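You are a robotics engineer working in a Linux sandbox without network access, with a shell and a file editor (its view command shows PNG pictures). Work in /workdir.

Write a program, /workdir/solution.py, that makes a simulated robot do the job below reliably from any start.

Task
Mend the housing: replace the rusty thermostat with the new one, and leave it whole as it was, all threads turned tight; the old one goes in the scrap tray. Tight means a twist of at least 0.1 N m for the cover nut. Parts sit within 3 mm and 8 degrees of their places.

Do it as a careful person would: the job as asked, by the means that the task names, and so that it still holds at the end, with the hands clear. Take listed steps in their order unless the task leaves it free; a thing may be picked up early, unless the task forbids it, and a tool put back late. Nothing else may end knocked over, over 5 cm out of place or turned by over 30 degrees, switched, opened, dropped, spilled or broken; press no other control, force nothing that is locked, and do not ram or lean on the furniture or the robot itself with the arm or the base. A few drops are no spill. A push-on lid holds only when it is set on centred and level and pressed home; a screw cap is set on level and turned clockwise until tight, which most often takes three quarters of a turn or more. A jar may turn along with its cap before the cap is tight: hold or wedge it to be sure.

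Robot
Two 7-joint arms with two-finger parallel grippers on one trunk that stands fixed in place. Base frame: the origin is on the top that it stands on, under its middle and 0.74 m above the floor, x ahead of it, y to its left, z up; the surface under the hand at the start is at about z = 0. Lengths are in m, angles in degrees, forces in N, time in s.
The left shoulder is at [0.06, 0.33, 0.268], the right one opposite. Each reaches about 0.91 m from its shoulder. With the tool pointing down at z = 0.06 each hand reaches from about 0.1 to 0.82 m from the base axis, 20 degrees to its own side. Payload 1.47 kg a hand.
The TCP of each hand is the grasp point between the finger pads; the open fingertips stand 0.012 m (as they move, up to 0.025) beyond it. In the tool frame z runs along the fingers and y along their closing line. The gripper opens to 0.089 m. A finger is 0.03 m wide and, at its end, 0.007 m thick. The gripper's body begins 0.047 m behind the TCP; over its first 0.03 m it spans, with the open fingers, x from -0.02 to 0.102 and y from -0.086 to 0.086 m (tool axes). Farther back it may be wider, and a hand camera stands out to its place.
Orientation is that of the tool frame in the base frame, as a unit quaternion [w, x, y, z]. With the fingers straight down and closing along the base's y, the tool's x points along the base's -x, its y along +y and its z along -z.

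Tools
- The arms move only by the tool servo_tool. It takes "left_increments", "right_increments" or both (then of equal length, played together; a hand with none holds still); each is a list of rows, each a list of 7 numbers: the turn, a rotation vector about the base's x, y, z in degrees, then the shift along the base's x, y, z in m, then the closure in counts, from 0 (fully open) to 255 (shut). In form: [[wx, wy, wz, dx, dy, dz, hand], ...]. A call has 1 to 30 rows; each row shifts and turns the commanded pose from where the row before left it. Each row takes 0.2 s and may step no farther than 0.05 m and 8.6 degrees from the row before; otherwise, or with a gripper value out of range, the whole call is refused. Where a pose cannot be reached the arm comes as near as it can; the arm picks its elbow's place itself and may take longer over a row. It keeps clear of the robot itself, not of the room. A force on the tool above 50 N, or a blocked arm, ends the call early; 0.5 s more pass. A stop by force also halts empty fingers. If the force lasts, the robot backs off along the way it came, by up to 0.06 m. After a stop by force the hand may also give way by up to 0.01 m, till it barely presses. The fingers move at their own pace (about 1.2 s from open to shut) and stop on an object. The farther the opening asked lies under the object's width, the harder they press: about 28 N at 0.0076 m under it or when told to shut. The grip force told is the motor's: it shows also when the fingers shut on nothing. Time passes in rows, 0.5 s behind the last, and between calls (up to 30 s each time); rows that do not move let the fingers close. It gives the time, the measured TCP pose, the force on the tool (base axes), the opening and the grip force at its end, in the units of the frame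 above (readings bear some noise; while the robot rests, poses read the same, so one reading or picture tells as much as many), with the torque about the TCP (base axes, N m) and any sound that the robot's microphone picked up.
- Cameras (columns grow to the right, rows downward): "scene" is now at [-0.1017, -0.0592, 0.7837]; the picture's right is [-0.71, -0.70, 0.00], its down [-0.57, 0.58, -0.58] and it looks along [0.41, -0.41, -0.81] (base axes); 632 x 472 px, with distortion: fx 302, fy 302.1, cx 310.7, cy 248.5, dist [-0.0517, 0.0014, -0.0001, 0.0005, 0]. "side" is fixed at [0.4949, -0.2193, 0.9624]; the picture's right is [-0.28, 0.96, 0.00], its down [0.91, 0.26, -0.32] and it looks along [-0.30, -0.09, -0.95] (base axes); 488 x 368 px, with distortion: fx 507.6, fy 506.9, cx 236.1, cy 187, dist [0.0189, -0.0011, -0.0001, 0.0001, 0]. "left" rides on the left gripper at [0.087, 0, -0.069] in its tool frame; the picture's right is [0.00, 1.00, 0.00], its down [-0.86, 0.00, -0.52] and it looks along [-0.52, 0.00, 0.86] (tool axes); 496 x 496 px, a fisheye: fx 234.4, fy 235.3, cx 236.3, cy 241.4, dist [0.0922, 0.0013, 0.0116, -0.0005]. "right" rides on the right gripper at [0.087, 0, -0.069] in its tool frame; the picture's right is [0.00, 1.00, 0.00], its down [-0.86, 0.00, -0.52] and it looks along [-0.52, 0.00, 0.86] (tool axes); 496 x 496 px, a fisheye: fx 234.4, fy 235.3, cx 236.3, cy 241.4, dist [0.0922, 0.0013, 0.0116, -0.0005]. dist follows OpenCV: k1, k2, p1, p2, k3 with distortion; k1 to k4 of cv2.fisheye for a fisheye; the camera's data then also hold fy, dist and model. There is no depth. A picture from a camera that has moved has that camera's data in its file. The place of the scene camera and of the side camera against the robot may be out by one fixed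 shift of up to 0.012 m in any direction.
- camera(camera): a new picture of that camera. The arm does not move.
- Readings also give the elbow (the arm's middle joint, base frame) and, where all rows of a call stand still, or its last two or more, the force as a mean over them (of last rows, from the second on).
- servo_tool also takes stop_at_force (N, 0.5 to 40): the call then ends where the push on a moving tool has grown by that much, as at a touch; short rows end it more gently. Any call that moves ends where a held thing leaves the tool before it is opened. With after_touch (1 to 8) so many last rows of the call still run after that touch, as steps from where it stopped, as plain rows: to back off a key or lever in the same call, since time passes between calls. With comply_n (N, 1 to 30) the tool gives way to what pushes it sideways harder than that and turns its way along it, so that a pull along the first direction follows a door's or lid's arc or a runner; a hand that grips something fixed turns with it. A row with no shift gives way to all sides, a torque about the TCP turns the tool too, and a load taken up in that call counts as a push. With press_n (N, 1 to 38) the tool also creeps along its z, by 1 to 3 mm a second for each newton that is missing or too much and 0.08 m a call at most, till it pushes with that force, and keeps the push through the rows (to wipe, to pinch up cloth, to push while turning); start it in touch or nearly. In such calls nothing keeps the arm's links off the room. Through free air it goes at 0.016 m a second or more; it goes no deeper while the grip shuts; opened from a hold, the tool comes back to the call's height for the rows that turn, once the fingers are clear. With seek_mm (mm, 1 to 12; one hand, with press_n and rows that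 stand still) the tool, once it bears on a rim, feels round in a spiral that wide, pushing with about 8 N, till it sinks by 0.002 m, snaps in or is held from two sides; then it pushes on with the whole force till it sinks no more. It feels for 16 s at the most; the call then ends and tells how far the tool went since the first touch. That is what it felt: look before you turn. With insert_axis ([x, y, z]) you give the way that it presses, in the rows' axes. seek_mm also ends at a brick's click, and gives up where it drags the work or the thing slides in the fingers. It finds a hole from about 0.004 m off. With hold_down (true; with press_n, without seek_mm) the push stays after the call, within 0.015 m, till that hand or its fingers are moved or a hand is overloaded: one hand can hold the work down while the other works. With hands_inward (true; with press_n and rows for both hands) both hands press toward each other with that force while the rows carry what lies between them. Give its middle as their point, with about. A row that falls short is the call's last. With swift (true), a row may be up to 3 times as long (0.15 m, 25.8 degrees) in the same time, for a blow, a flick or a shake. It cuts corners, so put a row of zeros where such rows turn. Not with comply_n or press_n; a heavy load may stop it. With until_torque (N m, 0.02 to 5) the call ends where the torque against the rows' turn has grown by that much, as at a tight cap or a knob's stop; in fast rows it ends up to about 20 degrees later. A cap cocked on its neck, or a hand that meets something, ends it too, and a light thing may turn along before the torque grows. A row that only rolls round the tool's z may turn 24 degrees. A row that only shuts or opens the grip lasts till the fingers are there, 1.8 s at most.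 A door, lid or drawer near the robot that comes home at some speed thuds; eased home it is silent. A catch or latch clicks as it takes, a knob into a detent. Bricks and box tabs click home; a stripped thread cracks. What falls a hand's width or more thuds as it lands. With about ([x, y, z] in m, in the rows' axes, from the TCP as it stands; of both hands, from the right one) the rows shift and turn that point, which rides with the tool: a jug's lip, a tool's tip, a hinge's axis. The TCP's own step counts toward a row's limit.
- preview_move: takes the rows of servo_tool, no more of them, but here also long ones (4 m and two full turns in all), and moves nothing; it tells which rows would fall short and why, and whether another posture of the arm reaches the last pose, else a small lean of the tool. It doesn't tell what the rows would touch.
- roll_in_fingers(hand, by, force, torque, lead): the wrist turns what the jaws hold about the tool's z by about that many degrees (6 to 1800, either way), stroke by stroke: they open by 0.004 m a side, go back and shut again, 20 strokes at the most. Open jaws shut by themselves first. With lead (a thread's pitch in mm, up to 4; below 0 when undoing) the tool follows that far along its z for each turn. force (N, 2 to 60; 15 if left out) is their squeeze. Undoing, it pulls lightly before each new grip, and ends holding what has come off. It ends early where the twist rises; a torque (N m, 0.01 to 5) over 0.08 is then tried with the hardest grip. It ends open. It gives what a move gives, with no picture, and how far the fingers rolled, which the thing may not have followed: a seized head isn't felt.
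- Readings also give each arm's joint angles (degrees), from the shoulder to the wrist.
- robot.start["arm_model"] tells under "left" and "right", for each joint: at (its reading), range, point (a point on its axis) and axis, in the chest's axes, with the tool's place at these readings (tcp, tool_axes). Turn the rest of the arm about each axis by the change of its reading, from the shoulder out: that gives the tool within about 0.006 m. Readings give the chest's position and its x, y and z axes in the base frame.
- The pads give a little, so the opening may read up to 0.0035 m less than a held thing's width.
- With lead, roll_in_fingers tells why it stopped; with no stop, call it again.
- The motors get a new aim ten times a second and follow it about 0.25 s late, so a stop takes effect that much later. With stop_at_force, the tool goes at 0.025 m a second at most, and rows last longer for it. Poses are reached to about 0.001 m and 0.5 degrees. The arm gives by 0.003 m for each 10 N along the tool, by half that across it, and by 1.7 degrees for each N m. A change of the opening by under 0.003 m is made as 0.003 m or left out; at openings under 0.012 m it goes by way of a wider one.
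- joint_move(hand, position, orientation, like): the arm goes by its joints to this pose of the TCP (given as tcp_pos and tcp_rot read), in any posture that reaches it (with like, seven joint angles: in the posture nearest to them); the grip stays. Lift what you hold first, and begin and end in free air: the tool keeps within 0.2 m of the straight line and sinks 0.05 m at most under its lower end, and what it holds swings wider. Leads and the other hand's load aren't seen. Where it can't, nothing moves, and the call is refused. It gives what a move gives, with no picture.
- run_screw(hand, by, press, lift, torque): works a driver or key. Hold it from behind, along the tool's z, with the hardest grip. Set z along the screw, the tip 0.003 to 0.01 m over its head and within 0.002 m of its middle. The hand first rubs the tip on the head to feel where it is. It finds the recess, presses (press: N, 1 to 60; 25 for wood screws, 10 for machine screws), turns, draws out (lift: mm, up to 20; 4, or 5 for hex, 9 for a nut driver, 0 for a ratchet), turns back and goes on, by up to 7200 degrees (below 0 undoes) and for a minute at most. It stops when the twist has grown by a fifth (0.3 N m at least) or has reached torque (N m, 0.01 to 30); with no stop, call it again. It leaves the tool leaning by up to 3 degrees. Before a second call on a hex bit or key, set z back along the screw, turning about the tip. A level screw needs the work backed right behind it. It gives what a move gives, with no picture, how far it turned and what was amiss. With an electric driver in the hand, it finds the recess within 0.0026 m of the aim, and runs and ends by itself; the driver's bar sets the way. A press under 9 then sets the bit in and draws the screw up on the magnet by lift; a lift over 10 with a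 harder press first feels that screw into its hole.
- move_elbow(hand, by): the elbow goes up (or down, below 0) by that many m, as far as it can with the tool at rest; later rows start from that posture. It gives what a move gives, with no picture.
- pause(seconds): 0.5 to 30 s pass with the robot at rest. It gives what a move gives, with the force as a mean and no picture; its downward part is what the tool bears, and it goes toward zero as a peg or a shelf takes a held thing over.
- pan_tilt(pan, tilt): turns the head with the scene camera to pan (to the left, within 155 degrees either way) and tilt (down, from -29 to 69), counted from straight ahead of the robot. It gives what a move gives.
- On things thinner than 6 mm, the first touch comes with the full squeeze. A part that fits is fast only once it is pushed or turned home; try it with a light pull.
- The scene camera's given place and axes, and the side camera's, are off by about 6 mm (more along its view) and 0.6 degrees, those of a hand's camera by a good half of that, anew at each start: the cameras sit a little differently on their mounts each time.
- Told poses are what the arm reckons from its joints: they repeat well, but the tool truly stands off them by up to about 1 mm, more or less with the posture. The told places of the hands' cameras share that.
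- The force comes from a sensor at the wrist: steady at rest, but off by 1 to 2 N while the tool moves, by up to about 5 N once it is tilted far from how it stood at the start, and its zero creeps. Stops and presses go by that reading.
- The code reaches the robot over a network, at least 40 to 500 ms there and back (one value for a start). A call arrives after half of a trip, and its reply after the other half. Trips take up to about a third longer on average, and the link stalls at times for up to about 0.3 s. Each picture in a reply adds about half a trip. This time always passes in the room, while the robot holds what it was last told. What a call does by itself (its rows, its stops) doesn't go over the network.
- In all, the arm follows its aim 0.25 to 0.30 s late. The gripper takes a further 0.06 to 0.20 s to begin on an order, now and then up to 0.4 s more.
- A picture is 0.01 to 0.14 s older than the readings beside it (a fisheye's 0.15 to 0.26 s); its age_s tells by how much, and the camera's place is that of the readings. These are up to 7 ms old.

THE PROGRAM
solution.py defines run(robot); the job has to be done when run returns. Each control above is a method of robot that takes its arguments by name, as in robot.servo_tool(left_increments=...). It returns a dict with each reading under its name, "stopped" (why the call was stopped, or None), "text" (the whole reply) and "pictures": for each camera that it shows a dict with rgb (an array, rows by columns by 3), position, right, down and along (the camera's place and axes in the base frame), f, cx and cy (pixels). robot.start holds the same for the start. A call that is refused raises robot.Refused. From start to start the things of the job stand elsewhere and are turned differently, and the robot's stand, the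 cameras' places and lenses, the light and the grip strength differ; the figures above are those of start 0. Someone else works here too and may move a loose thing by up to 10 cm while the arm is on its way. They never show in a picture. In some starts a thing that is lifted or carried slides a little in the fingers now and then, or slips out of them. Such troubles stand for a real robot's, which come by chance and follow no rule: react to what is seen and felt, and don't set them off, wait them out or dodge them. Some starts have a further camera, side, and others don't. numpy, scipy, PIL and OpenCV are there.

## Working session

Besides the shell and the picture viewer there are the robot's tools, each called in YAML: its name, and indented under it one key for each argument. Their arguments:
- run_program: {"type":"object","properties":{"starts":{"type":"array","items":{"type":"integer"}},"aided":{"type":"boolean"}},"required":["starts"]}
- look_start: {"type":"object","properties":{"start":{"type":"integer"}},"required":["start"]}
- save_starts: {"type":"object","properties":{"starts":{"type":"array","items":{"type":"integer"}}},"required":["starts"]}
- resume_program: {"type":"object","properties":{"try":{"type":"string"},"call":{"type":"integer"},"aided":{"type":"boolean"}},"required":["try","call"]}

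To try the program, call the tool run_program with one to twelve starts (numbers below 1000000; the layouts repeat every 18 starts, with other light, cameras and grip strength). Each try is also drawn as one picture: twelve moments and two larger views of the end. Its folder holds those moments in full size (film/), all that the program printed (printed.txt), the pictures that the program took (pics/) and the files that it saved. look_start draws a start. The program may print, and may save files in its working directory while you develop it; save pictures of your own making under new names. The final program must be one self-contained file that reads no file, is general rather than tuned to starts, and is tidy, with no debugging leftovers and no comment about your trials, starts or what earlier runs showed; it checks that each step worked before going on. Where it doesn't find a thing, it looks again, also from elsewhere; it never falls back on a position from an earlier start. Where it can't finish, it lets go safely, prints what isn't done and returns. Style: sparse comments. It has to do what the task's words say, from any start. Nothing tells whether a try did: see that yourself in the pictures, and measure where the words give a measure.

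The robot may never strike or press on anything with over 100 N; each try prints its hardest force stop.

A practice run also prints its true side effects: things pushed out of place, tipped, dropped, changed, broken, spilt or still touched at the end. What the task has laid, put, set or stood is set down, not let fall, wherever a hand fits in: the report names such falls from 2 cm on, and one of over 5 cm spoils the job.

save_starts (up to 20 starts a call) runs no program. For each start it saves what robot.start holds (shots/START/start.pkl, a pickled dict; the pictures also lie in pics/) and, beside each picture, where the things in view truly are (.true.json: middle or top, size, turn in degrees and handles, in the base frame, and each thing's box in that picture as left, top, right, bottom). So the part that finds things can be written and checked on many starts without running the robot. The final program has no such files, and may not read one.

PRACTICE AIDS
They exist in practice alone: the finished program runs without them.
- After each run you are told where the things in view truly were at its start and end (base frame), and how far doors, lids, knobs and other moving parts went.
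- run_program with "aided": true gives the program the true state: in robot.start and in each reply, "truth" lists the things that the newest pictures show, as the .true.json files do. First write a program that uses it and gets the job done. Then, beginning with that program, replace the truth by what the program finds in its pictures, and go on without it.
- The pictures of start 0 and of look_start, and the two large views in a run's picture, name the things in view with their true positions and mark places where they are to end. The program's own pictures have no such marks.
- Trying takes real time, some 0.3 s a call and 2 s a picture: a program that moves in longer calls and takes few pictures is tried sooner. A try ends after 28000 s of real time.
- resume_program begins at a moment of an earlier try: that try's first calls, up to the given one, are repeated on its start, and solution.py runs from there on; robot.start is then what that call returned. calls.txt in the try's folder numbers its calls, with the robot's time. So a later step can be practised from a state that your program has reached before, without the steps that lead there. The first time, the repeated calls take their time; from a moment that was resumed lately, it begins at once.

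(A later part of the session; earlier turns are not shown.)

```bash
cd /workdir && cat parts/55_finder.py parts/60_handler.py 
```

```text
class Finder(Bench):
    """Keeping track of the loose parts."""

    def __init__(self, robot):
        super().__init__(robot)
        self.first_views, self.sightings = [], {}
        self.bare = np.zeros(len(TABLE), bool)

    def locate(self, part, views):
        """Refine the part's pose; it has to show in the last view."""
        period, scene = part.shape.period, self.around(part)
        stances = spun(part.pose @ flat(yaw=-period / 2), 15, period) if part.pose.tilt < 30 else [part.pose]
        pose = seek(part.shape, stances, HERE, views, scene, SLIDING if part.steady else LOOSE, [part.pose])
        if not pose or likeness([Thing(part.shape, pose)], views[-1:], scene) < 0.8 * ALIKE:
            raise Trouble(f"the {part.name} is not where it was")
        part.seen_at(pose)
        ledge = min(LEDGES, key=lambda z: abs(z - pose.p[2]))
        if not part.steady and pose.tilt < 5 and abs(ledge - pose.p[2]) < 0.002:
            part.pose, part.steady = flat(*part.centre[:2], ledge, pose.yaw), True
            fit([part], views, scene, SLIDING)

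    def inspect(self, part, grip):
        """Look at the part, from two sides unless it is steady, ending in line with the grip."""
        poised = (part.pose @ grip).drawn_back(HOVER)
        aside = [flat(*part.centre[:2], part.centre[2] + 0.1, poised.yaw + swing) for swing in (-70, 70)]
        aside.sort(key=lambda pose: abs(self.arm.heading(pose) - self.arm.heading(self.arm.aim)))
        aside += [pose @ flat(x, 0, z) for x, z in ((0, 0.08), (-0.08, 0.04)) for pose in aside]
        views = [] if part.steady else list(self.sightings.get(part) or itertools.islice(self.look_from(aside), 1))
        self.go(poised)
        views.append(self.look())
        self.locate(part, views)
        return views

    def follow(self, thing, views):
        """Keep track of the tray or the leaflet, which are light enough to be pushed. Tells whether it shows."""
        scene, before = self.around(thing), thing.pose
        if likeness([thing], views, scene) > CONVINCING or fit([thing], views, scene, PUSHED, reaches=WIDE) > 0.5:
            return True
        thing.pose = before
        views = self.look_round(self.housing.pose.p, CRUISE)
        stances = spun(flat(yaw=before.yaw - 90), 5, 180)
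        found = seek(thing.shape, stances, grid(before.p, 0.15, 0.01), views, scene, PUSHED, [before])
        thing.pose = found or before
        note("follow", found and (found.p - before.p) * 1e3)
        return found is not None

    def views_of(self, point, z):
        for arm in self.arms_for(point):
            self.use(arm)
            views = self.look_round(point, z)
            if len(views) > 1:
                return views
        return []

    def recognise(self, part, poses, views):
        """The best fit of the part from any of the poses, or None where it is not there."""
        def trial(start):
            thing = Thing(part.shape, start)
            score = merit(thing, views, scene, TUMBLED, NARROW if part.shape is NUT else WIDE[2:])
            rests = -0.004 < thing.foot < (0.125 if apart(thing.centre, self.housing.pose.p) < 0.07 else 0.04)
            shows = likeness([thing], views, []) > 0.6 * ALIKE and colour_match(part.shape, thing.pose, views)[0] > 0.2
            alone = all(np.linalg.norm(thing.centre - other.centre) > 0.012 for other in scene if other in self.parts)
            buried = part.shape is COVER and self.housing.touches(thing.centre[None], 0)[0]
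            return score if rests and shows and alone and not buried else 0.0, thing.pose

        scene = self.around(part)
        starts = (pose @ flat(yaw=yaw) for pose in best_of(map(trial, poses), 3) for yaw in (-20, -7, 0, 7, 20))
        trials = [*map(trial, starts)]
        note("recognise", part.name, best(trials)[1](part.shape.centre) * 1e3, best(trials)[1].tilt, best(trials)[0])
        return best([(CONVINCING, None), *trials])[1]

    def leads(self, part):
        """Points where the part may be, near its last place first, each with a likely pose or None and its views."""
        shape, scene, last = part.shape, self.around(part), part.centre
        tried = [other.centre for other in scene if other.shape is shape and not other.lost]
        for place in [last, *sorted(grid(MIDDLE, (0.2, 0.4), 0.2)[::2], key=lambda place: apart(place, last))]:
            views = self.views_of(place, 0.2)
            if not views:
                continue
            for thing in self.things if place is last else ():
                if thing.shape in (TRAY, LEAFLET) and apart(thing.centre, last) < thing.shape.radius + 0.2:
                    self.follow(thing, views)
            if pose := self.recognise(part, [part.pose, *part.trip], views):
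                yield pose(shape.centre), pose, views
            fresh = (lead for lead in patches(shape, place, 0.32, views, scene, self.first_views)
                     if lead[0] > REARMOST and all(apart(lead, point) > 0.03 for point in tried))
            for lead in itertools.islice(fresh, 3):
                tried.append(lead)
                yield lead, None, views
            if place is last and part.foot < 0.04:
                yield last, part.pose, views

    def search(self, part):
        """Look for a part that has fallen or been moved, following each lead from close by."""
        shape = part.shape
        part.lost, part.steady = True, False
        for lead, likely, wide in self.leads(part):
            note("lead", lead * 1e3, bool(likely))
            views = self.views_of(lead, lead[2] + shape.radius + 0.08) or wide
            centres = [lead] if likely else patches(shape, lead, 0.06, views, self.around(part), self.first_views)
            for centre in itertools.islice(centres, 2):
                if pose := self.recognise(part, filter(None, [likely, *tumbled(shape, centre, views)]), views):
                    part.seen_at(max(spun(pose, shape.period), key=lambda twin: twin.R[:, 0] @ part.pose.R[:, 0]))
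                    part.lost, self.sightings[part] = False, views
                    return
        raise Trouble(f"the {part.name} is nowhere to be seen")

    def free_spots(self, part, near, room=0.04):
        """Places on the bare table with that much room round them, nearest first."""
        taken = np.vstack([TABLE[~self.bare]] + [thing.pose(thing.shape.points) for thing in self.around(part)])
        spots = grid((0.26, 0), (0.24, 0.66), 0.03)
        roomy = KDTree(taken[:, :2]).query(spots[:, :2])[0] > max(room, part.shape.radius + 0.015)
        nearest = sorted(spots[roomy], key=lambda spot: apart(spot, near))[:30]
        return [pose for spot in nearest for pose in spun(Pose(spot), 30)]
FEELING_ROUND = [np.zeros(3), *ring(0.001, sides=6), *ring(0.002, sides=8)]
TILT_COSTS = {0: 0, 20: 20, 35: 35, 65: 165, 100: 200, 140: 300}  # parts right themselves from 35 degrees


class Handler(Finder):
    """Picking parts up and setting them down."""

    def has_room(self, part, grip, pose, margin=0.002):
        return all(self.is_clear((pose @ grip).drawn_back(by), grip.opening, margin, part) for by in (0, HOVER))

    def workable(self, part, grip, poses):
        """The first of the part's poses at which the hand can get to the grip, or None."""
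        roomy = (pose for pose in poses if self.has_room(part, grip, pose) and not part.has_snagged(pose @ grip))
        return next((pose for pose in itertools.islice(roomy, 20) if self.way_to((pose @ grip).drawn_back(HOVER), pose @ grip)), None)

    def plan(self, part, grips, places, arms):
        """Take up the arm that best gets the part to one of the places. Gives the grip and the place, or None."""
        def ranked(arm, grip, poses):
            efforts = {pose: arm.strain(pose @ grip) + 10 * apart(pose.p, part.pose.p) for pose in poses}
            poses = sorted((pose for pose in poses if efforts[pose] < math.inf), key=efforts.get)
            return min(efforts.values(), default=math.inf), poses

        options = []
        for arm, grip in [(self.arm, self.grip)] if self.load else itertools.product(arms, grips):
            effort, starts = ranked(arm, grip, [part.pose] if self.load else part.twins())
            more, ends = ranked(arm, grip, places if starts else [])
            if ends:
                change = 0 if arm is self.arm else 2 - 2 * len(part.snags)
                options.append((effort + more + change, arm, grip, starts, ends))
        options.sort(key=lambda option: option[0])
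        for _, arm, grip, starts, ends in sorted(options, key=lambda option: option[1] is not options[0][1]):
            self.use(arm)
            start = part.pose if self.load else self.workable(part, grip, starts)
            place = start and self.workable(part, grip, ends)
            if place:
                part.pose = start
                return grip, place
        return None

    def is_holding(self):
        return self.arm.width > 0.5 * self.grip.width

    def clamp(self, part):
        if abs(self.arm.fingers(SHUT) - self.grip.width) > 0.003:
            raise Trouble(f"the fingers did not get hold of the {part.name}")
        self.load = part

    def approach(self, part, grip):
        self.arm.raise_elbow()
        self.arm.fingers(grip.opening)
        return self.inspect(part, grip)

    def take(self, part, grip):
        """Go in along the fingers and close them on the part."""
        arm, goal = self.arm, part.pose @ grip
        if not self.has_room(part, grip, part.pose, 0):
            raise Trouble(f"the hand has no room at the {part.name}")
        axis = goal.R[:, 2]
        arm.settle(goal.drawn_back(0.03))
        arm.feel(axis * (axis @ (goal.p - arm.pose.p)), 5, 0.003)
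        if axis @ (arm.pose.p - goal.p) > 0.0025:
            raise Trouble(f"the fingers met something at the {part.name}")
        self.grip, part.home = grip, False
        self.clamp(part)
        part.snags = []
        self.sightings.clear()
        self.hold = grip.inverse().shifted(arm.pose.inverse()(goal.p) * [1, 0, 1])

    def lift(self):
        if self.arm.feel(HOVER * UP, 12, 0.003):
            raise Trouble(f"the {self.load.name} did not come up")
        self.load.pose = self.arm.pose @ self.hold

    def check_hold(self, view):
        """Follow the part if it has slid in the fingers. Gives how far."""
        part, scene = self.load, self.around(self.load)
        if not self.is_holding():
            raise Trouble(f"the {part.name} has slipped out")
        slides = np.outer(np.arange(-28, 1), 0.001 * UP)
        seen = Thing(part.shape, part.pose.shifted(slides[edge_match(part, [view], scene, slides).argmax()]))
        alike = fit([seen], [view], scene, (0.0005, 0, 0.003, 0, 3, 3), axes=view.hand.R, reaches=FINE)
        slid = part.centre[2] - seen.centre[2]
        note("hold", part.name, alike, likeness([part], [view], scene), view.hand.R.T @ (seen.centre - part.centre) * 1e3, turn_vector(part.pose.R.T @ seen.pose.R))
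        if slid < 0.0015 or alike < likeness([part], [view], scene) + 0.08:
            return 0.0
        part.pose, self.hold = seen.pose, view.hand.inverse() @ seen.pose
        return slid

    def lower(self, place, offsets=HERE, is_home=None):
        """Bring the load down till it bears, feeling round the place if it comes to rest too high."""
        arm, part, height = self.arm, self.load, min(0.045, self.load.pose.p[2] - place.p[2])
        for offset in offsets:
            goal = place.shifted(offset) @ self.hold.inverse()
            arm.settle(goal.shifted(height * UP))
            stopped = height > 0.01 and arm.feel((0.006 - height) * UP, 5) or arm.feel(-0.02 * UP, 4, 0.001)
            height = arm.pose.p[2] - goal.p[2]
            note("lower", part.name, offset * 1e3, height * 1e3, (arm.pose.p - goal.p) * 1e3)
            if not stopped or not self.is_holding():
                break
            if is_home() if is_home else height < (0.0017 if len(offsets) > 1 else 0.008):
                return
            height = max(height, 0) + 0.005
            arm.move(arm.aim.at_height(goal.p[2] + height))
            height -= self.check_hold(self.look())
        raise Trouble(f"the {part.name} did not go into its place")

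    def let_go(self):
        part, arm = self.load, self.arm
        part.pose, self.load = arm.pose @ self.hold, None
        arm.fingers(self.grip.opening)
        if arm.feel(HOVER * arm.aim.R[:, 2], 8, 0.005):
            raise Trouble(f"the fingers caught on the {part.name}")

    def carry(self, part, grip, place):
        """Pick the part up and hold it over the place. Gives a view of it there."""
        if not self.load:
            part.snags.append(part.pose @ grip)
            self.approach(part, grip)
            part.trip = [part.pose, place]
            self.take(part, grip)
            self.lift()
            if self.check_hold(self.look()) > 0.007:
                self.lower(part.trip[0], FEELING_ROUND[:7])
                self.let_go()
                raise Trouble(f"the {part.name} was sliding out of the fingers")
        self.go((place @ self.hold.inverse()).shifted(HOVER * UP))
        view = self.look()
        self.check_hold(view)
        return view

    def can_grip(self, part, grip):
        hand = Thing(hand_shape(round(grip.width + 0.003, 3)), part.pose @ grip)
        return hand.pose.tilt < STEEPEST and not hand.meets(part, 0) and self.has_room(part, grip, part.pose)

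    def rescue(self, part, arms):
        """Take a part that lies awkwardly however it can be had, and set it down more upright for the arms."""
        grips = ((grip, depth) for grip, depth in part.makeshift_grips() if self.can_grip(part, grip))
        options = []
        for (grip, depth), tilt in itertools.product([(self.grip, 0)] if self.load else grips, TILT_COSTS):
            stance, gap = part.stance(grip, tilt)
            lean = max((part.pose @ grip).tilt, (stance @ grip).tilt)
            if lean < STEEPEST and gap < 0.013:
                options.append((TILT_COSTS[tilt] + lean + 2000 * gap - 3000 * depth, grip, stance))
        spots = [spot for spot in self.free_spots(part, self.housing.pose.p, 0.08)
                 if any(arm.strain(arm.headed(spot.p + 0.1 * UP, 0)) < 9 for arm in arms)]
        for _, grip, stance in sorted(options, key=lambda option: option[0])[:400]:
            planned = self.plan(part, [grip], [spot @ stance for spot in spots], self.arms)
            if planned:
                note("rescue", part.name, part.pose.tilt, len(options), round(_), round(stance.tilt), round(Thing(part.shape, stance).foot * 1e3), grip.width, round((part.pose @ grip).tilt), round((stance @ grip).tilt))
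                self.carry(part, *planned)
                self.lower(planned[1], is_home=lambda: True)
                self.let_go()
                return self.search(part)
        note("rescue", part.name, part.pose.tilt, len(options))
        raise Trouble(f"no hand can get at the {part.name}")

    def fetch(self, part, places, arms=None):
        """Bring the part over one of the places. Gives that place and a view of it."""
        for _ in range(4):
            planned = self.plan(part, part.grips, places, arms or self.arms)
            if planned:
                return planned[1], self.carry(part, *planned)
            self.rescue(part, arms or self.arms)
        raise Trouble(f"no hand can take the {part.name} there")

    def set_down(self, place, offsets=HERE):
        part = self.load
        self.lower(place, offsets)
        self.let_go()
        part.pose, part.steady = place, True
        view = self.look()
        self.locate(part, [view])
        return view

    def park(self, part):
        place, view = self.fetch(part, self.free_spots(part, part.pose.p))
        cells = np.flatnonzero(apart(TABLE, place.p) < part.shape.radius + 0.01)
        self.bare[cells] = False
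        cells = cells[view.sees(TABLE[cells], self.around())]
        covered = cells[view.shade("wood", TABLE[cells]) < 0.3]
        note("park", len(covered), len(cells))
        if len(covered) > 3 + 0.15 * len(cells):
            raise Trouble("something lies where the table was bare")
        self.set_down(place)

    def back_off(self, part):
        """Get the hand clear after a mishap; it keeps only what comes along freely."""
        arm = self.arm
        arm.wait()
        if self.load:
            stuck = not self.is_holding() or arm.feel(0.02 * UP, 8)
            self.load.pose = arm.pose @ self.hold
            if not stuck:
                return
            self.load = None
        part.lost, part.steady = True, False
        if arm.opening == SHUT:
            arm.fingers(max(arm.width + 0.011, self.grip.opening))
        if arm.aim.p[2] < 0.17:
            arm.feel(HOVER * arm.aim.R[:, 2], 10, 0.005)
```

```bash
cd /workdir && cat parts/70_job.py; cat force.py; cat dev.py
```

```text
LOOKOUTS = [[(0.28, 0.34, -90), (0.28, 0.06, 0)], [(0.4, 0.15, -170), (0.28, 0.3, 90)], [(0.2, 0.1, -90), (0.4, 0.5, -90)]]
TIGHT = 0.2


def closed_housing(pose):
    return [Thing(HOUSING, pose), Part("cover", COVER, pose @ flat(z=COVER_SEAT))] + [
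        Part("nut", NUT, pose @ flat(x, 0, NUT_SEAT, 30)) for x in STUDS]


class Job(Handler):
    def __init__(self, robot):
        super().__init__(robot)
        self.tray = self.cover = self.old = self.new = self.nuts = None
        self.seats, self.found_in_tray = {}, 0

    def find_housing(self, views):
        """The housing's pose or None. Corrects each camera's mount roughly on the way."""
        def trial(pose, arm):
            things, copies = closed_housing(pose), [copy.copy(view) for view in views[arm]]
            whole = fit(things, copies, [], SLIDING, MOUNT_PLAY, reaches=WIDE)
            return min(whole, likeness(things[1:], copies, things[:1])), things[0].pose, copies[0].mount

        stances, spots = spun(Pose(), 10, 180), grid((0.3, 0), (0.25, 0.65), 0.01)
        trials = [trial(pose, arm) for arm in views for pose in guesses(HOUSING, stances, spots, views[arm], [])]
        pose = best([(ALIKE, None), *trials])[1]
        for arm in views if pose else ():
            alike, _, mount = trial(pose, arm)
            if alike > ALIKE:
                arm.mount = mount
            for view in views[arm]:
                view.pose = view.told @ arm.mount
        return pose

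    def make_out(self, pose, views):
        """Find the other things round the housing. Tells whether all are there."""
        def find(shape, step, spots, play=SLIDING):
            found = seek(shape, spun(Pose(), step, shape.period), spots, views, self.around(), play)
            return found and Thing(shape, found)

        housing, self.cover, *self.nuts = closed_housing(pose)
        self.old = Part("rusty thermostat", OLD, pose @ flat(z=THERMOSTAT_SEAT, yaw=90))
        self.things, self.parts = [housing, *POSTS], [self.cover, self.old, *self.nuts]
        self.first_views = views
        for view in views:
            self.bare |= view.sees(TABLE, []) & (view.shade("wood", TABLE) > 0.5)
        table = grid((0.27, 0), (0.3, 0.7), 0.009)
        leaflet = find(LEAFLET, 5, grid(pose.p, 0.4, 0.015), PUSHED)
        self.tray, rack = find(TRAY, 10, table), find(RACK, 10, grid(pose.p, 0.25, 0.008))
        self.things += filter(None, (leaflet, self.tray, rack))
        new = find(NEW, 20, table, LOOSE)
        self.new = new and Part("new thermostat", NEW, new.pose, steady=False)
        note("found", [t and (t.pose.p.round(4), round(t.pose.yaw, 1), round(likeness([t], views, self.around(t)), 2)) for t in (housing, leaflet, self.tray, rack, new)])
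        return leaflet and self.tray and self.new

    def survey(self):
        views = {}
        for lookouts in LOOKOUTS:
            for arm in self.arms:
                self.use(arm)
                for view in self.look_from(flat(x, y * arm.outward, CRUISE, yaw * arm.outward) for x, y, yaw in lookouts):
                    views.setdefault(arm, []).append(view)
            pose = self.find_housing(views)
            if pose and self.make_out(pose, sum(views.values(), [])):
                break
        for name, thing in (("housing", self.cover), ("scrap tray", self.tray), ("new thermostat", self.new)):
            if not thing:
                raise Trouble(f"the {name} is nowhere to be seen")
        self.housing = self.things[0]
        self.parts.append(self.new)
        self.seats[self.cover] = flat(z=COVER_SEAT)
        self.use(self.arms_for(self.housing.pose.p)[0])

    def stud_under(self, nut):
        """Where along the housing the stud is that the nut sits on, or None."""
        on = self.housing.pose.inverse() @ nut.pose
        return next((x for x in STUDS if np.linalg.norm(on.p - [x, 0, 0.096]) < 0.007 and on.tilt < 15), None)

    def room_to_turn(self, nut, pose):
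        """Take up an arm that can work a nut there. Gives the nut's pose at a stroke's clockwise end, and its span."""
        grip = nut.grips[0]
        for arm, span in itertools.product(self.arms_for(pose.p), (180, 120)):
            self.use(arm)
            for low in sorted(spun(pose, 60), key=lambda low: abs(arm.heading(low @ flat(yaw=span / 2)))):
                hands = [low @ flat(yaw=yaw) @ grip for yaw in range(-30, span + 1, 15)]
                if (arm.heading(hands[0]) + span < 135 and arm.strain(hands[0]) < math.inf
                        and all(self.is_clear(hand, grip.opening, 0.001, nut) for hand in hands)
                        and self.way_to(hands[0].drawn_back(HOVER), hands[0], hands[-1])):
                    return low, span
        raise Trouble("no hand has room to turn the nut")

    def grip_on_stud(self, nut, yaw):
        x = self.stud_under(nut)
        nut.pose = flat(*nut.pose.p, yaw)
        self.refit_housing(self.approach(nut, nut.grips[0]))
        note("nut on stud", (self.housing.pose.inverse() @ nut.pose).p * 1e3, nut.pose.yaw - yaw)
        nut.pose = flat(*self.housing.pose([x, 0, nut.pose.p[2]]), nut.pose.yaw)
        nut.trip = [nut.pose.at_height(THREAD_START)]
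        self.take(nut, nut.grips[0])

    def is_threaded(self):
        """Try the held nut with a light pull."""
        before = self.arm.aim
        stopped = self.arm.feel(0.005 * UP, 5, 0.0005)
        if not self.is_holding():
            raise Trouble("the nut has slipped out")
        if stopped:
            self.arm.move(before)
        return bool(stopped)

    def regrip(self, nut, by):
        self.load = None
        self.arm.fingers(self.grip.opening)
        if self.arm.screw(by):
            raise Trouble("the hand met something while turning back")
        self.clamp(nut)

    def take_off_nut(self, nut):
        if self.stud_under(nut) is not None:
            low, span = self.room_to_turn(nut, flat(*nut.pose.p, nut.pose.yaw))
            self.grip_on_stud(nut, low.yaw)
            while True:
                if self.arm.screw(span) or nut.pose.p[2] > THREAD_START + 0.003:
                    raise Trouble("the nut does not come off")
                nut.pose = nut.pose @ flat(z=PITCH * span / 360)
                if nut.pose.p[2] > THREAD_START - 0.0004 and not self.is_threaded():
                    break
                self.regrip(nut, -span)
            self.lift()
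        self.park(nut)

    def start_nut(self, nut, x):
        """Set the nut on the stud and turn it till the thread has caught."""
        def catches():
            self.arm.screw(-span)
            if self.is_threaded():
                return True
            self.arm.screw(span)
            return False

        low, span = self.room_to_turn(nut, self.housing.pose @ flat(x, 0, THREAD_START, 30))
        place, view = self.fetch(nut, [low @ flat(yaw=span)], [self.arm])
        self.refit_housing([view])
        place = flat(*self.housing.pose([x, 0, THREAD_START]), place.yaw)
        self.lower(place, FEELING_ROUND[:7], catches)
        self.let_go()
        nut.pose, nut.steady = place @ flat(z=-PITCH * span / 360), True

    def comes_tight(self, slack):
        """Turn on in small steps till the twist is well up. Tells whether it got there."""
        twists = np.zeros(11)
        for i in range(len(twists)):
            self.arm.screw(-2)
            twists[i] = self.arm.twist - slack
            if (twists >= TIGHT).sum() >= 2 or (twists >= 0.7 * TIGHT).sum() >= 6:
                note("tight", twists[:i + 1], slack)
                return True
        note("not tight", twists, slack)
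        return False

    def tighten(self, nut):
        low, span = self.room_to_turn(nut, flat(*nut.pose.p, nut.pose.yaw))
        arm, seat = self.arm, flat(self.stud_under(nut), 0, NUT_SEAT)
        self.grip_on_stud(nut, low.yaw + span)
        start, slack = arm.aim.yaw, [arm.twist]
        while not (arm.screw(-span, 22.5 if nut.pose.p[2] > NUT_SEAT + PITCH else 8, until_torque=0.08)
                   and self.comes_tight(np.median(slack))):
            turned = (start - arm.aim.yaw) % 360
            nut.pose = nut.pose @ flat(z=-PITCH * turned / 360)
            if nut.pose.p[2] < NUT_SEAT - 1.5 * PITCH or len(slack) > 30:
                raise Trouble("the nut does not come tight")
            self.regrip(nut, turned)
            slack.append(arm.twist)
        self.let_go()
        nut.pose, nut.steady = flat(*nut.pose.p[:2], NUT_SEAT, nut.pose.yaw), True
        self.check_seated(nut, seat, [self.look()])

    def put_on_nut(self, nut):
        if self.stud_under(nut) is None:
            taken = [self.stud_under(other) for other in self.nuts]
            self.start_nut(nut, next(x for x in STUDS if x not in taken))
        self.tighten(nut)

    def check_seated(self, part, seat, views):
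        part.home = False
        self.refit_housing(views)
        self.locate(part, views)
        off = (self.housing.pose @ seat).inverse() @ part.pose
        note("seated", part.name, off.p * 1e3, off.yaw)
        if np.linalg.norm(off.p) > 0.002 or part.shape is not NUT and abs(wrap(off.yaw, 180)) > 5:
            raise Trouble(f"the {part.name} does not sit right")
        part.home = True

    def seat(self, part):
        seat = self.seats[part]
        place, view = self.fetch(part, spun(self.housing.pose @ seat, 360 if part is self.cover else 180))
        self.refit_housing([view])
        self.check_seated(part, seat, [self.set_down(Pose(self.housing.pose(seat.p), place.R), FEELING_ROUND)])

    def close(self, cover):
        """Put the cover on, once sure that nothing has knocked the thermostat."""
        if not self.is_in_the_way(cover):
            self.check_seated(self.new, self.seats[self.new], self.look_round(self.new.centre, 0.14, (-50, 50)))
        self.seat(cover)

    def note_seat(self, old):
        """The new thermostat is to sit as the old one does."""
        views = self.look_round(old.centre, 0.14, (-50, 50))
        self.refit_housing(views)
        self.locate(old, views)
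        self.seats[self.new] = flat(z=THERMOSTAT_SEAT, yaw=old.pose.yaw - self.housing.pose.yaw)

    def is_scrapped(self, old):
        x, y, _ = self.tray.pose.inverse()(old.centre)
        return abs(x) < 0.05 and abs(y) < 0.035 and old.foot < 0.012

    def lay_in_tray(self, old):
        for _ in range(3):
            place, view = self.fetch(old, spun(self.tray.pose @ flat(z=TRAY_FLOOR), 30))
            if self.follow(self.tray, [view]) and apart(self.tray.pose.p, place.p) < 0.01:
                self.follow(self.tray, [self.set_down(place)])
                return
        raise Trouble("the scrap tray is nowhere to be seen")

    def scrap(self, old):
        """One that has fallen into the tray is set down anew, unless the fingers fail to get it there."""
        if self.new not in self.seats:
            self.note_seat(old)
        self.found_in_tray += self.is_scrapped(old)
        if self.found_in_tray < 3 or not self.is_scrapped(old):
            self.lay_in_tray(old)
        if not self.is_scrapped(old):
            raise Trouble("the rusty thermostat is not in the tray")
        old.home = True

    def is_in_the_way(self, part):
        return apart(part.centre, self.housing.pose.p) < 0.06 + part.shape.radius

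    def to_do(self):
        """The steps that are left, in their order."""
        if self.load:
            yield f"set the {self.load.name} down", self.park, self.load
        yield from ((f"find the {part.name}", self.search, part) for part in self.parts if part.lost)
        if not self.new.home:
            yield from (("take a nut off", self.take_off_nut, nut) for nut in self.nuts if self.is_in_the_way(nut))
            if self.is_in_the_way(self.cover):
                yield "take the cover off", self.park, self.cover
        steps = [("put the rusty thermostat in the scrap tray", self.scrap, self.old),
                 ("seat the new thermostat", self.seat, self.new), ("put the cover back on", self.close, self.cover),
                 *(("put a nut back on and turn it tight", self.put_on_nut, nut) for nut in self.nuts)]
        yield from ((name, step, part) for name, step, part in steps if not part.home)

    def work(self):
        self.survey()
        tries = collections.Counter()
        while left := list(self.to_do()):
            name, step, part = left[0]
            note("STEP", name)
            tries[name, part] += 1
            if tries[name, part] > 12:
                raise Trouble(f"could not {name}")
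            try:
                step(part)
            except Trouble as trouble:
                note("TROUBLE", trouble)
                print(f"Trying to {name}: {trouble}")
                tries[name, part] += 4 if part.lost else 0
                self.back_off(part)

    def withdraw(self):
        """Set down whatever is still held and take the hand away."""
        if self.load:
            self.arm.feel(-self.arm.pose.p[2] * UP, 4)
            self.let_go()
        self.go(self.arm.rest, roughly=True)


def run(robot):
    job = Job(robot)
    for stage in (job.work, job.withdraw):
        try:
            stage()
        except Trouble as trouble:
            print("Stopped:", trouble)
    left = [name for name, _, _ in job.to_do()] if job.housing else ["the whole job"]
    print("Not done: " + "; ".join(left) if left else "The thermostat is replaced and the housing is closed tight.")


# dev only: let big parts fall in mid-carry
def _rig(chance, tilts):
    carry, state = Handler.carry, dict(rng=None, done=set())
    def rigged(self, part, grip, place):
        state['rng'] = rng = state['rng'] or np.random.default_rng(int(np.sum(self.arm.robot.start['pictures']['scene']['rgb'])))
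        key = (part.name, self.new.home)
        if key in state['done'] or grip not in part.grips:
            return carry(self, part, grip, place)
        def go(goal, **k):
            if not self.load:
                return Bench.go(self, goal, **k)
            state['done'].add(key)
            if rng.random() > (0.35 if part.shape is NUT else chance) or not self.way_to(goal):
                return Bench.go(self, goal, **k)
            arm = self.arm; poses = arm.route(self.way_to(goal), 0.025, 8.2); k = rng.integers(1, len(poses) + 1)
            arm.play(poses[:k]); here = arm.aim
            tilted = here @ pitched(rng.choice(tilts))
            if self.is_clear(tilted, arm.width, 0.005) and arm.can_follow(tilted): arm.move(tilted, roughly=True)
            note('FORCED', part.name, here.p * 1e3, arm.aim.tilt)
            arm.fingers(0.085 if part.shape is COVER else 0.05); arm.move(here, roughly=True); arm.fingers(SHUT)
            raise Trouble('forced drop')
        self.go = go
        try:
            return carry(self, part, grip, place)
        finally:
            del self.go
    Handler.carry = rigged
_rig(0.6, (-20, -10, 0, 10, 20))


import pickle as _pk, time as _tm, builtins as _bi, traceback as _tb
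_LOG = open('log.txt', 'w')
def _log(*a):
    _LOG.write(' '.join(str(x) for x in a) + '\n'); _LOG.flush()
def print(*a):
    _log('##', *a); _bi.print(*a)
np.set_printoptions(precision=2, suppress=True, linewidth=200)
def note(*a):
    _log('>>', *[round(float(x), 3) if isinstance(x, (float, np.floating)) else x for x in a])
_JOB = []
_init = Bench.__init__
def _new_init(s, robot):
    _init(s, robot); _JOB.append(s)
Bench.__init__ = _new_init
_locate = Finder.locate
def _new_locate(s, part, views):
    before = part.centre
    try:
        _locate(s, part, views)
    finally:
        note('locate', part.name, part.centre * 1e3, 'yaw', part.pose.yaw, 'tilt', part.pose.tilt, 'moved', (part.centre - before) * 1e3, 'alike', likeness([part], views, s.around(part)), 'col', colour_match(part.shape, part.pose, views))
Finder.locate = _new_locate
_SHAPES = {id(v): k for k, v in list(globals().items()) if isinstance(v, Shape)}
def _world(side):
    if not _JOB: return None
    j = _JOB[0]; a = [a for a in j.arms if a.side == side][0]
    return dict(mount=(a.mount.p, a.mount.R), things=[(_SHAPES[id(t.shape)], P.p, P.R, t is j.load) for t in j.around() for P in [a.pose @ j.hold if t is j.load else t.pose]])
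_NAMES = {'cover nut': 'nut', 'outlet cover': 'cover', 'rusty thermostat': 'old', 'new thermostat': 'new', 'scrap tray': 'tray'}
class _Spy:
    def __init__(s, robot):
        s._r = robot; s.start = robot.start; s.Refused = robot.Refused; s.n = 0; s.last = robot.start; s.seen = set(); s.t0 = _tm.time()
    def __getattr__(s, name):
        def call(**k):
            r = getattr(s._r, name)(**k); s.n += 1
            side = k.get('hand') or k.get('camera') or ('left' if 'left_increments' in k else 'right')
            opt = {a: b for a, b in k.items() if 'increments' not in a and a not in ('hand', 'camera')}
            rows = k.get(side + '_increments')
            if name == 'camera':
                state = {a: b for a, b in s.last.items() if a not in ('pictures', 'text', 'truth', 'arm_model')}
                P = dict(r['pictures'][side]); P['png'] = cv2.imencode('.png', P.pop('rgb'))[1]
                _pk.dump(dict(pic=P, state=state, side=side, truth=r.get('truth'), world=_world(side)), open('p%03d.pkl' % s.n, 'wb'))
                _log(s.n, 'camera', side)
            elif name == 'preview_move':
                _log(s.n, 'preview', side, r['text'][:170].replace('\n', ' '))
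            else:
                s.last = r
                if name == 'pause' and _JOB: side = _JOB[0].arm.side
                P = hand_pose(r, side)
                extra = [l for l in r['text'].split('\n') if not l.startswith(('time', 'left_', 'right_', 'chest', 'head', 'left joints', 'right joints'))]
                _log(s.n, name[:5], side[0], 'n%d g%d' % (len(rows), rows[-1][6]) if rows else '', opt or '', 't', r['time'], r[side + '_tcp_pos'], 'yaw %.1f tilt %.1f' % (P.yaw, P.tilt),
                     'F', r[side + '_ft_force'], 'Tz', r[side + '_wrist_torque'][2], 'w', r[side + '_grip_width'], r[side + '_finger_force'],
                     'j', [round(x) for x in r[side + '_joint angles']], ' | '.join(extra))
            if r.get('truth'):
                s.truth = r['truth']
                now = {(_NAMES[t['name']], tuple(t['centre']), t['yaw'], t['tilt']) for t in r['truth'] if t['name'] in _NAMES}
                for t in sorted(now - s.seen): _log('      T', *t)
                names = {t[0] for t in now}
                s.seen = now | {t for t in s.seen if t[0] not in names}
            return r
        return call
_run = run
def run(robot):
    spy = _Spy(robot)
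    try:
        _run(spy)
    except Exception:
        _log(_tb.format_exc()); raise
    finally:
        _log('REAL', round(_tm.time() - spy.t0), 'CPU', round(_tm.process_time()), 'MB', __import__('resource').getrusage(0).ru_maxrss >> 10)
```

```bash
cd /workdir && cat tmp/n143.py; cat tmp/wr.py; cat mk.sh; cat ev.sh tb.sh; ls runs | tail -30
```

```text
import sys; sys.path.insert(0,'/workdir'); sys.path.insert(0,'/workdir/tmp')
from parks import *
fs=[f for f in allp(27,143) if num(f)<=1074][-3:]; vs=[wview(f) for f in fs]; F=firsts(27,143)
me=min(vs[0].get('NUT'),key=lambda t:apart(t.centre,[.44,.18,0])); scene=[t for t in vs[0].things if t is not me]
print([l.round(3) for l in itertools.islice(patches(NUT,me.centre,.32,vs,scene,F),6)])
real=Thing(NUT,flat(.447,.186,0,-26)); twin=Thing(NUT,flat(.2063,.4464,0,30))
for t in real,twin:
    print([ (round(colour_match(NUT,t.pose,[v])[0],2),round(likeness([t],[v],[]),2)) for v in vs+F])
cv2.imwrite('tmp/a.png',np.vstack([np.hstack([cv2.resize(overlay(v,[],t.centre,30,1),(170,170)) for v in vs+F[:3]]) for t in (real,twin)]))
def run(robot):
    j = Job(robot); j.arm = j.arms[0]; j.arm.opening = j.arm.width; j.things = list(POSTS)
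    print('before', j.arm.aim.p, j.way_to(j.arm.rest) is not None)
    j.wriggle_free()
    print('after', j.arm.aim.p, j.way_to(j.arm.rest) is not None)
    j.go(j.arm.rest, roughly=True); print('end', j.arm.pose.p)
#!/bin/bash
# mk.sh "seed events" "seed events" ... : mock runs, two at a time (seeds must differ)
printf '%s\n' "$@" | xargs -P2 -I{} bash -c 'a="{}"; s=${a%% *}; o=$(timeout 280 python3 mock.py $a 2>&1 | tail -${N:-8}); echo "--- $a"; echo "$o" | cut -c1-170; grep -E ">> rescue|^REAL" tmp/mock$s/log.txt | tail -${N:-8}'
#!/bin/bash
# ev.sh run start [from-pattern]: events with the last truth before each
awk -v pat="${3:-.}" '$0~pat{on=1} /^[0-9]+ /{n=$1} /^      T /{if($2!="tray")t[$2]=$0} on&&/^>> (recognise|TROUBLE|rescue|FORCED|nudge|locate (new|rusty|cover))/{for(k in t){s=t[k];sub(/^ +/,"   ",s);print s};delete t; s=$0; sub(/ moved.*alike/," a",s); sub(/ col.*/,"",s); gsub(/ thermostat/,"",s); gsub(/  +/," ",s); print n,substr(s,4,110)}' runs/$(printf %03d $1)_start$2/log.txt
#!/bin/bash
# tb.sh run start pattern before after
grep -B${4:-8} -A${5:-0} -m${6:-9} "${3:-TROUBLE}" runs/$(printf %03d $1)_start$2/log.txt | grep -v 'every row is in reach' | sed 's/ j \[[^]]*\]//; s/stopped in row \([0-9]*\) ([a-z]* hand):/STOP\1/; s/the force on the tool changed by as much as was asked.*/force/; s/.stop_at_force.: /sf/; s/{.seconds.: 0.5}//' | cut -c1-${W:-175}
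024_start131
024_start132
024_start133
024_start28
024_start46
025_start124
025_start125
025_start126
025_start127
025_start128
025_start129
025_start130
025_start131
025_start132
025_start133
025_start28
025_start46
026_start125
027_start134
027_start135
027_start136
027_start137
027_start138
027_start139
027_start140
027_start141
027_start142
027_start143
027_start144
027_start145
```

```bash
cd /workdir && grep -nE "STEP|TROUBLE|FORCED|T new|seated" runs/027_start136/log.txt | cut -c1-170 | awk '!/T new/ || NR%1==0' | head -120
```

```text
3:      T new (0.085, 0.103, 0.024) 95.0 0
45:>> STEP take a nut off
165:>> STEP take a nut off
284:>> STEP take the cover off
314:>> FORCED cover [ 326.15 -112.28  266.97] 0.082
319:>> TROUBLE forced drop
323:>> STEP find the cover
368:>> STEP take the cover off
384:>> TROUBLE the cover did not come up
389:>> STEP find the cover
419:>> STEP take the cover off
462:>> STEP put the rusty thermostat in the scrap tray
497:>> FORCED rusty thermostat [ 177.87 -129.91  169.43] 10.821
503:>> TROUBLE forced drop
508:>> STEP find the rusty thermostat
554:>> STEP put the rusty thermostat in the scrap tray
595:>> STEP seat the new thermostat
618:      T new (0.085, 0.103, 0.024) 96.0 0
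621:      T new (0.085, 0.103, 0.074) 96.0 0
628:      T new (0.233, 0.011, 0.132) 92.0 0
629:>> FORCED new thermostat [232.38  10.17 167.1 ] 0.018
631:      T new (0.044, 0.11, 0.024) 74.0 65
633:      T new (0.039, 0.112, 0.023) 74.0 65
635:>> TROUBLE forced drop
640:>> STEP find the new thermostat
671:>> STEP seat the new thermostat
709:      T new (0.039, 0.111, 0.023) 73.0 64
712:      T new (0.039, 0.111, 0.073) 73.0 64
717:      T new (0.035, 0.151, 0.083) 73.0 64
719:      T new (0.031, 0.191, 0.123) 73.0 64
721:      T new (0.03, 0.191, 0.123) 73.0 64
723:      T new (0.031, 0.191, 0.123) 73.0 64
725:      T new (0.285, 0.074, 0.153) -173.0 20
727:      T new (0.267, -0.02, 0.099) -88.0 3
732:      T new (0.265, -0.02, 0.099) -90.0 5
735:      T new (0.265, -0.021, 0.079) -90.0 5
737:      T new (0.265, -0.02, 0.059) -90.0 6
739:>> TROUBLE the new thermostat did not go into its place
743:      T new (0.264, -0.021, 0.078) -90.0 5
744:>> STEP set the new thermostat down
748:      T new (0.355, 0.245, 0.089) -31.0 5
750:      T new (0.354, 0.245, 0.09) -31.0 5
755:      T new (0.355, 0.245, 0.084) -31.0 5
757:      T new (0.354, 0.245, 0.045) -31.0 5
759:      T new (0.354, 0.245, 0.025) -31.0 5
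761:>> TROUBLE the new thermostat did not go into its place
764:      T new (0.354, 0.244, 0.025) -31.0 5
766:      T new (0.354, 0.245, 0.045) -31.0 5
767:>> STEP set the new thermostat down
771:      T new (0.444, 0.237, 0.088) -151.0 5
773:      T new (0.443, 0.237, 0.088) -151.0 5
777:>> TROUBLE something lies where the table was bare
781:      T new (0.444, 0.237, 0.108) -151.0 5
782:>> STEP set the new thermostat down
785:      T new (0.444, 0.237, 0.108) -151.0 4
787:      T new (0.506, 0.304, 0.089) -61.0 5
789:      T new (0.506, 0.303, 0.089) -61.0 5
794:      T new (0.506, 0.303, 0.084) -61.0 5
796:      T new (0.543, 0.335, 0.023) -53.0 65
798:>> TROUBLE the new thermostat did not go into its place
803:>> STEP find the new thermostat
833:>> STEP seat the new thermostat
846:      T new (0.543, 0.335, 0.023) -54.0 65
849:      T new (0.543, 0.335, 0.074) -54.0 65
851:      T new (0.543, 0.335, 0.073) -54.0 65
856:      T new (0.295, -0.01, 0.255) -87.0 3
858:      T new (0.261, -0.02, 0.107) -89.0 4
860:      T new (0.261, -0.02, 0.106) -89.0 4
864:      T new (0.262, -0.02, 0.101) -89.0 4
866:      T new (0.263, -0.021, 0.062) -89.0 4
868:      T new (0.262, -0.021, 0.058) -89.0 4
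871:      T new (0.26, -0.02, 0.057) -89.0 0
877:>> seated new thermostat [-0.08 -0.32 -0.  ] 0.341
878:>> STEP put the cover back on
889:>> seated new thermostat [-0.22 -0.28 -0.  ] 0.417
907:>> TROUBLE the cover did not come up
912:>> STEP find the cover
942:>> STEP put the cover back on
953:>> seated new thermostat [-0.19 -0.18 -0.  ] 0.051
971:>> TROUBLE the cover did not come up
976:>> STEP find the cover
1006:>> STEP put the cover back on
1017:>> seated new thermostat [-0.19 -0.06 -0.  ] -0.295
1045:>> FORCED cover [260.24 -20.81 317.4 ] 20.088
1048:      T new (0.26, -0.02, 0.057) -79.0 0
1051:>> TROUBLE forced drop
1055:>> STEP find the cover
1086:>> STEP put the cover back on
1205:>> seated cover [0.26 0.31 0.  ] -0.242
1206:>> STEP put a nut back on and turn it tight
1230:>> TROUBLE stopped in row 7 (left hand): the held thing left the tool; the commanded pose is now the measured one
1234:>> STEP find the nut
1288:>> STEP put a nut back on and turn it tight
1314:>> TROUBLE the left hand finds no way
1318:>> STEP find the nut
1417:>> TROUBLE the left hand finds no way
1421:>> STEP find the nut
1519:>> TROUBLE the left hand finds no way
1523:>> STEP find the nut
1621:>> TROUBLE the left hand finds no way
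1625:>> STEP find the nut
```

```bash
cd /workdir && ./tb.sh 27 136 "did not go into its place" 11 0 2 | tail -26; echo; ./tb.sh 27 136 "did not come up" 7 0 2; grep -c "did not come up" runs/02[2-7]*/log.txt | grep -v ':0'
```

```text
567 pause l   t 970.0 [0.2502, -0.0202, 0.1462] yaw -178.5 tilt 23.9 F [-0.5, -0.3, -1.3] Tz 0.04 w 0.0119 27.9 
568 camera left
>> hold new thermostat 0.536 0.259 [  9.3   -0.08 -21.04] [ 0.69 -2.01  1.53]
569 servo l n1 g255  t 971.3 [0.2462, -0.0201, 0.1458] yaw -180.0 tilt 26.2 F [-0.5, -0.4, -0.9] Tz 0.04 w 0.0119 28.1 
      T new (0.265, -0.02, 0.099) -90.0 5
570 servo l n2 g255  t 972.4 [0.2466, -0.0202, 0.1459] yaw -180.0 tilt 26.2 F [-0.5, -0.5, -0.9] Tz 0.04 w 0.0119 28.0 
571 servo l n11 g255 {sf5} t 975.3 [0.2467, -0.0209, 0.1252] yaw -180.0 tilt 26.2 F [-0.4, -0.5, -0.6] Tz 0.04 w 0.0119 28.3 
      T new (0.265, -0.021, 0.079) -90.0 5
572 servo l n20 g255 {sf4} t 980.0 [0.2465, -0.0204, 0.1053] yaw 179.5 tilt 26.2 F [-1.0, 0.7, 0.8] Tz 0.06 w 0.0119 28.2 
      T new (0.265, -0.02, 0.059) -90.0 6
>> lower new thermostat [0. 0. 0.] -13.345 [  0.09   0.14 -13.35]
>> TROUBLE the new thermostat did not go into its place
## Trying to seat the new thermostat: the new thermostat did not go into its place

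>> locate cover [ 321.62 -104.     37.29] yaw 58.877 tilt 10.95 moved [ 0.03 -0.34  0.05] alike 0.711 col [0.84]
293 servo r n1 g132  t 514.9 [0.3299, -0.1097, 0.0897] yaw -121.2 tilt 10.8 F [-0.3, 0.4, -0.4] Tz 0.0 w 0.0432 0.1 
294 servo r n10 g132 {sf5} t 517.6 [0.3256, -0.1066, 0.0615] yaw -121.3 tilt 10.9 F [-0.1, 0.6, -0.1] Tz 0.02 w 0.0432 0.1 
295 servo r n1 g255  t 518.9 [0.3257, -0.1067, 0.0615] yaw -121.3 tilt 10.9 F [0.1, 0.8, -0.2] Tz 0.0 w 0.032 27.5 
296 pause r   t 520.0 [0.3257, -0.1067, 0.0615] yaw -121.3 tilt 10.9 F [0.3, 0.7, -0.1] Tz 0.01 w 0.032 27.7 
297 servo r n17 g255 {sf12} t 524.6 [0.3251, -0.1064, 0.1115] yaw -121.3 tilt 10.9 F [-0.1, 0.4, -0.2] Tz 0.0 w 0.0 1.3 STOP17 the held thing left the tool; the commanded pose
      T cover (0.333, -0.102, 0.037) -121.0 10
>> TROUBLE the cover did not come up
## Trying to take the cover off: the cover did not come up
runs/022_start8/log.txt:4
runs/023_start113/log.txt:2
runs/023_start121/log.txt:2
runs/024_start125/log.txt:2
runs/024_start131/log.txt:2
runs/024_start133/log.txt:6
runs/024_start46/log.txt:6
runs/025_start127/log.txt:2
runs/025_start128/log.txt:10
runs/025_start131/log.txt:2
runs/027_start135/log.txt:2
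runs/027_start136/log.txt:6
runs/027_start137/log.txt:2
runs/027_start138/log.txt:2
runs/027_start141/log.txt:2
runs/027_start143/log.txt:2
```

```bash
cd /workdir && for f in runs/02[2-7]*/log.txt; do grep -B4 "TROUBLE the .* did not come up" $f | grep -E "^[0-9]+ servo . n17" | sed "s/^/$(echo $f | cut -c6-18) /" | sed 's/ j \[[^]]*\]//; s/{.stop_at_force.: 12}//; s/ Tz [^ ]*//' | cut -c1-200; done
```

```text
sed: -e expression #1, char 19: unknown option to 's'
sed: -e expression #1, char 19: unknown option to 's'
sed: -e expression #1, char 19: unknown option to 's'
sed: -e expression #1, char 19: unknown option to 's'
sed: -e expression #1, char 19: unknown option to 's'
sed: -e expression #1, char 19: unknown option to 's'
sed: -e expression #1, char 19: unknown option to 's'
sed: -e expression #1, char 19: unknown option to 's'
sed: -e expression #1, char 19: unknown option to 's'
sed: -e expression #1, char 17: unknown option to 's'
sed: -e expression #1, char 16: unknown option to 's'
sed: -e expression #1, char 16: unknown option to 's'
sed: -e expression #1, char 19: unknown option to 's'
sed: -e expression #1, char 19: unknown option to 's'
sed: -e expression #1, char 19: unknown option to 's'
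sed: -e expression #1, char 19: unknown option to 's'
sed: -e expression #1, char 19: unknown option to 's'
sed: -e expression #1, char 19: unknown option to 's'
sed: -e expression #1, char 19: unknown option to 's'
sed: -e expression #1, char 19: unknown option to 's'
sed: -e expression #1, char 19: unknown option to 's'
sed: -e expression #1, char 19: unknown option to 's'
sed: -e expression #1, char 19: unknown option to 's'
sed: -e expression #1, char 19: unknown option to 's'
sed: -e expression #1, char 19: unknown option to 's'
sed: -e expression #1, char 19: unknown option to 's'
sed: -e expression #1, char 19: unknown option to 's'
sed: -e expression #1, char 19: unknown option to 's'
sed: -e expression #1, char 19: unknown option to 's'
sed: -e expression #1, char 19: unknown option to 's'
sed: -e expression #1, char 19: unknown option to 's'
sed: -e expression #1, char 19: unknown option to 's'
sed: -e expression #1, char 19: unknown option to 's'
sed: -e expression #1, char 19: unknown option to 's'
sed: -e expression #1, char 17: unknown option to 's'
sed: -e expression #1, char 17: unknown option to 's'
sed: -e expression #1, char 19: unknown option to 's'
sed: -e expression #1, char 19: unknown option to 's'
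sed: -e expression #1, char 19: unknown option to 's'
sed: -e expression #1, char 19: unknown option to 's'
sed: -e expression #1, char 19: unknown option to 's'
sed: -e expression #1, char 19: unknown option to 's'
sed: -e expression #1, char 19: unknown option to 's'
sed: -e expression #1, char 19: unknown option to 's'
sed: -e expression #1, char 19: unknown option to 's'
sed: -e expression #1, char 19: unknown option to 's'
sed: -e expression #1, char 17: unknown option to 's'
sed: -e expression #1, char 17: unknown option to 's'
sed: -e expression #1, char 19: unknown option to 's'
sed: -e expression #1, char 19: unknown option to 's'
sed: -e expression #1, char 19: unknown option to 's'
sed: -e expression #1, char 19: unknown option to 's'
sed: -e expression #1, char 19: unknown option to 's'
sed: -e expression #1, char 19: unknown option to 's'
sed: -e expression #1, char 19: unknown option to 's'
sed: -e expression #1, char 19: unknown option to 's'
sed: -e expression #1, char 19: unknown option to 's'
sed: -e expression #1, char 19: unknown option to 's'
sed: -e expression #1, char 19: unknown option to 's'
sed: -e expression #1, char 19: unknown option to 's'
sed: -e expression #1, char 19: unknown option to 's'
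```

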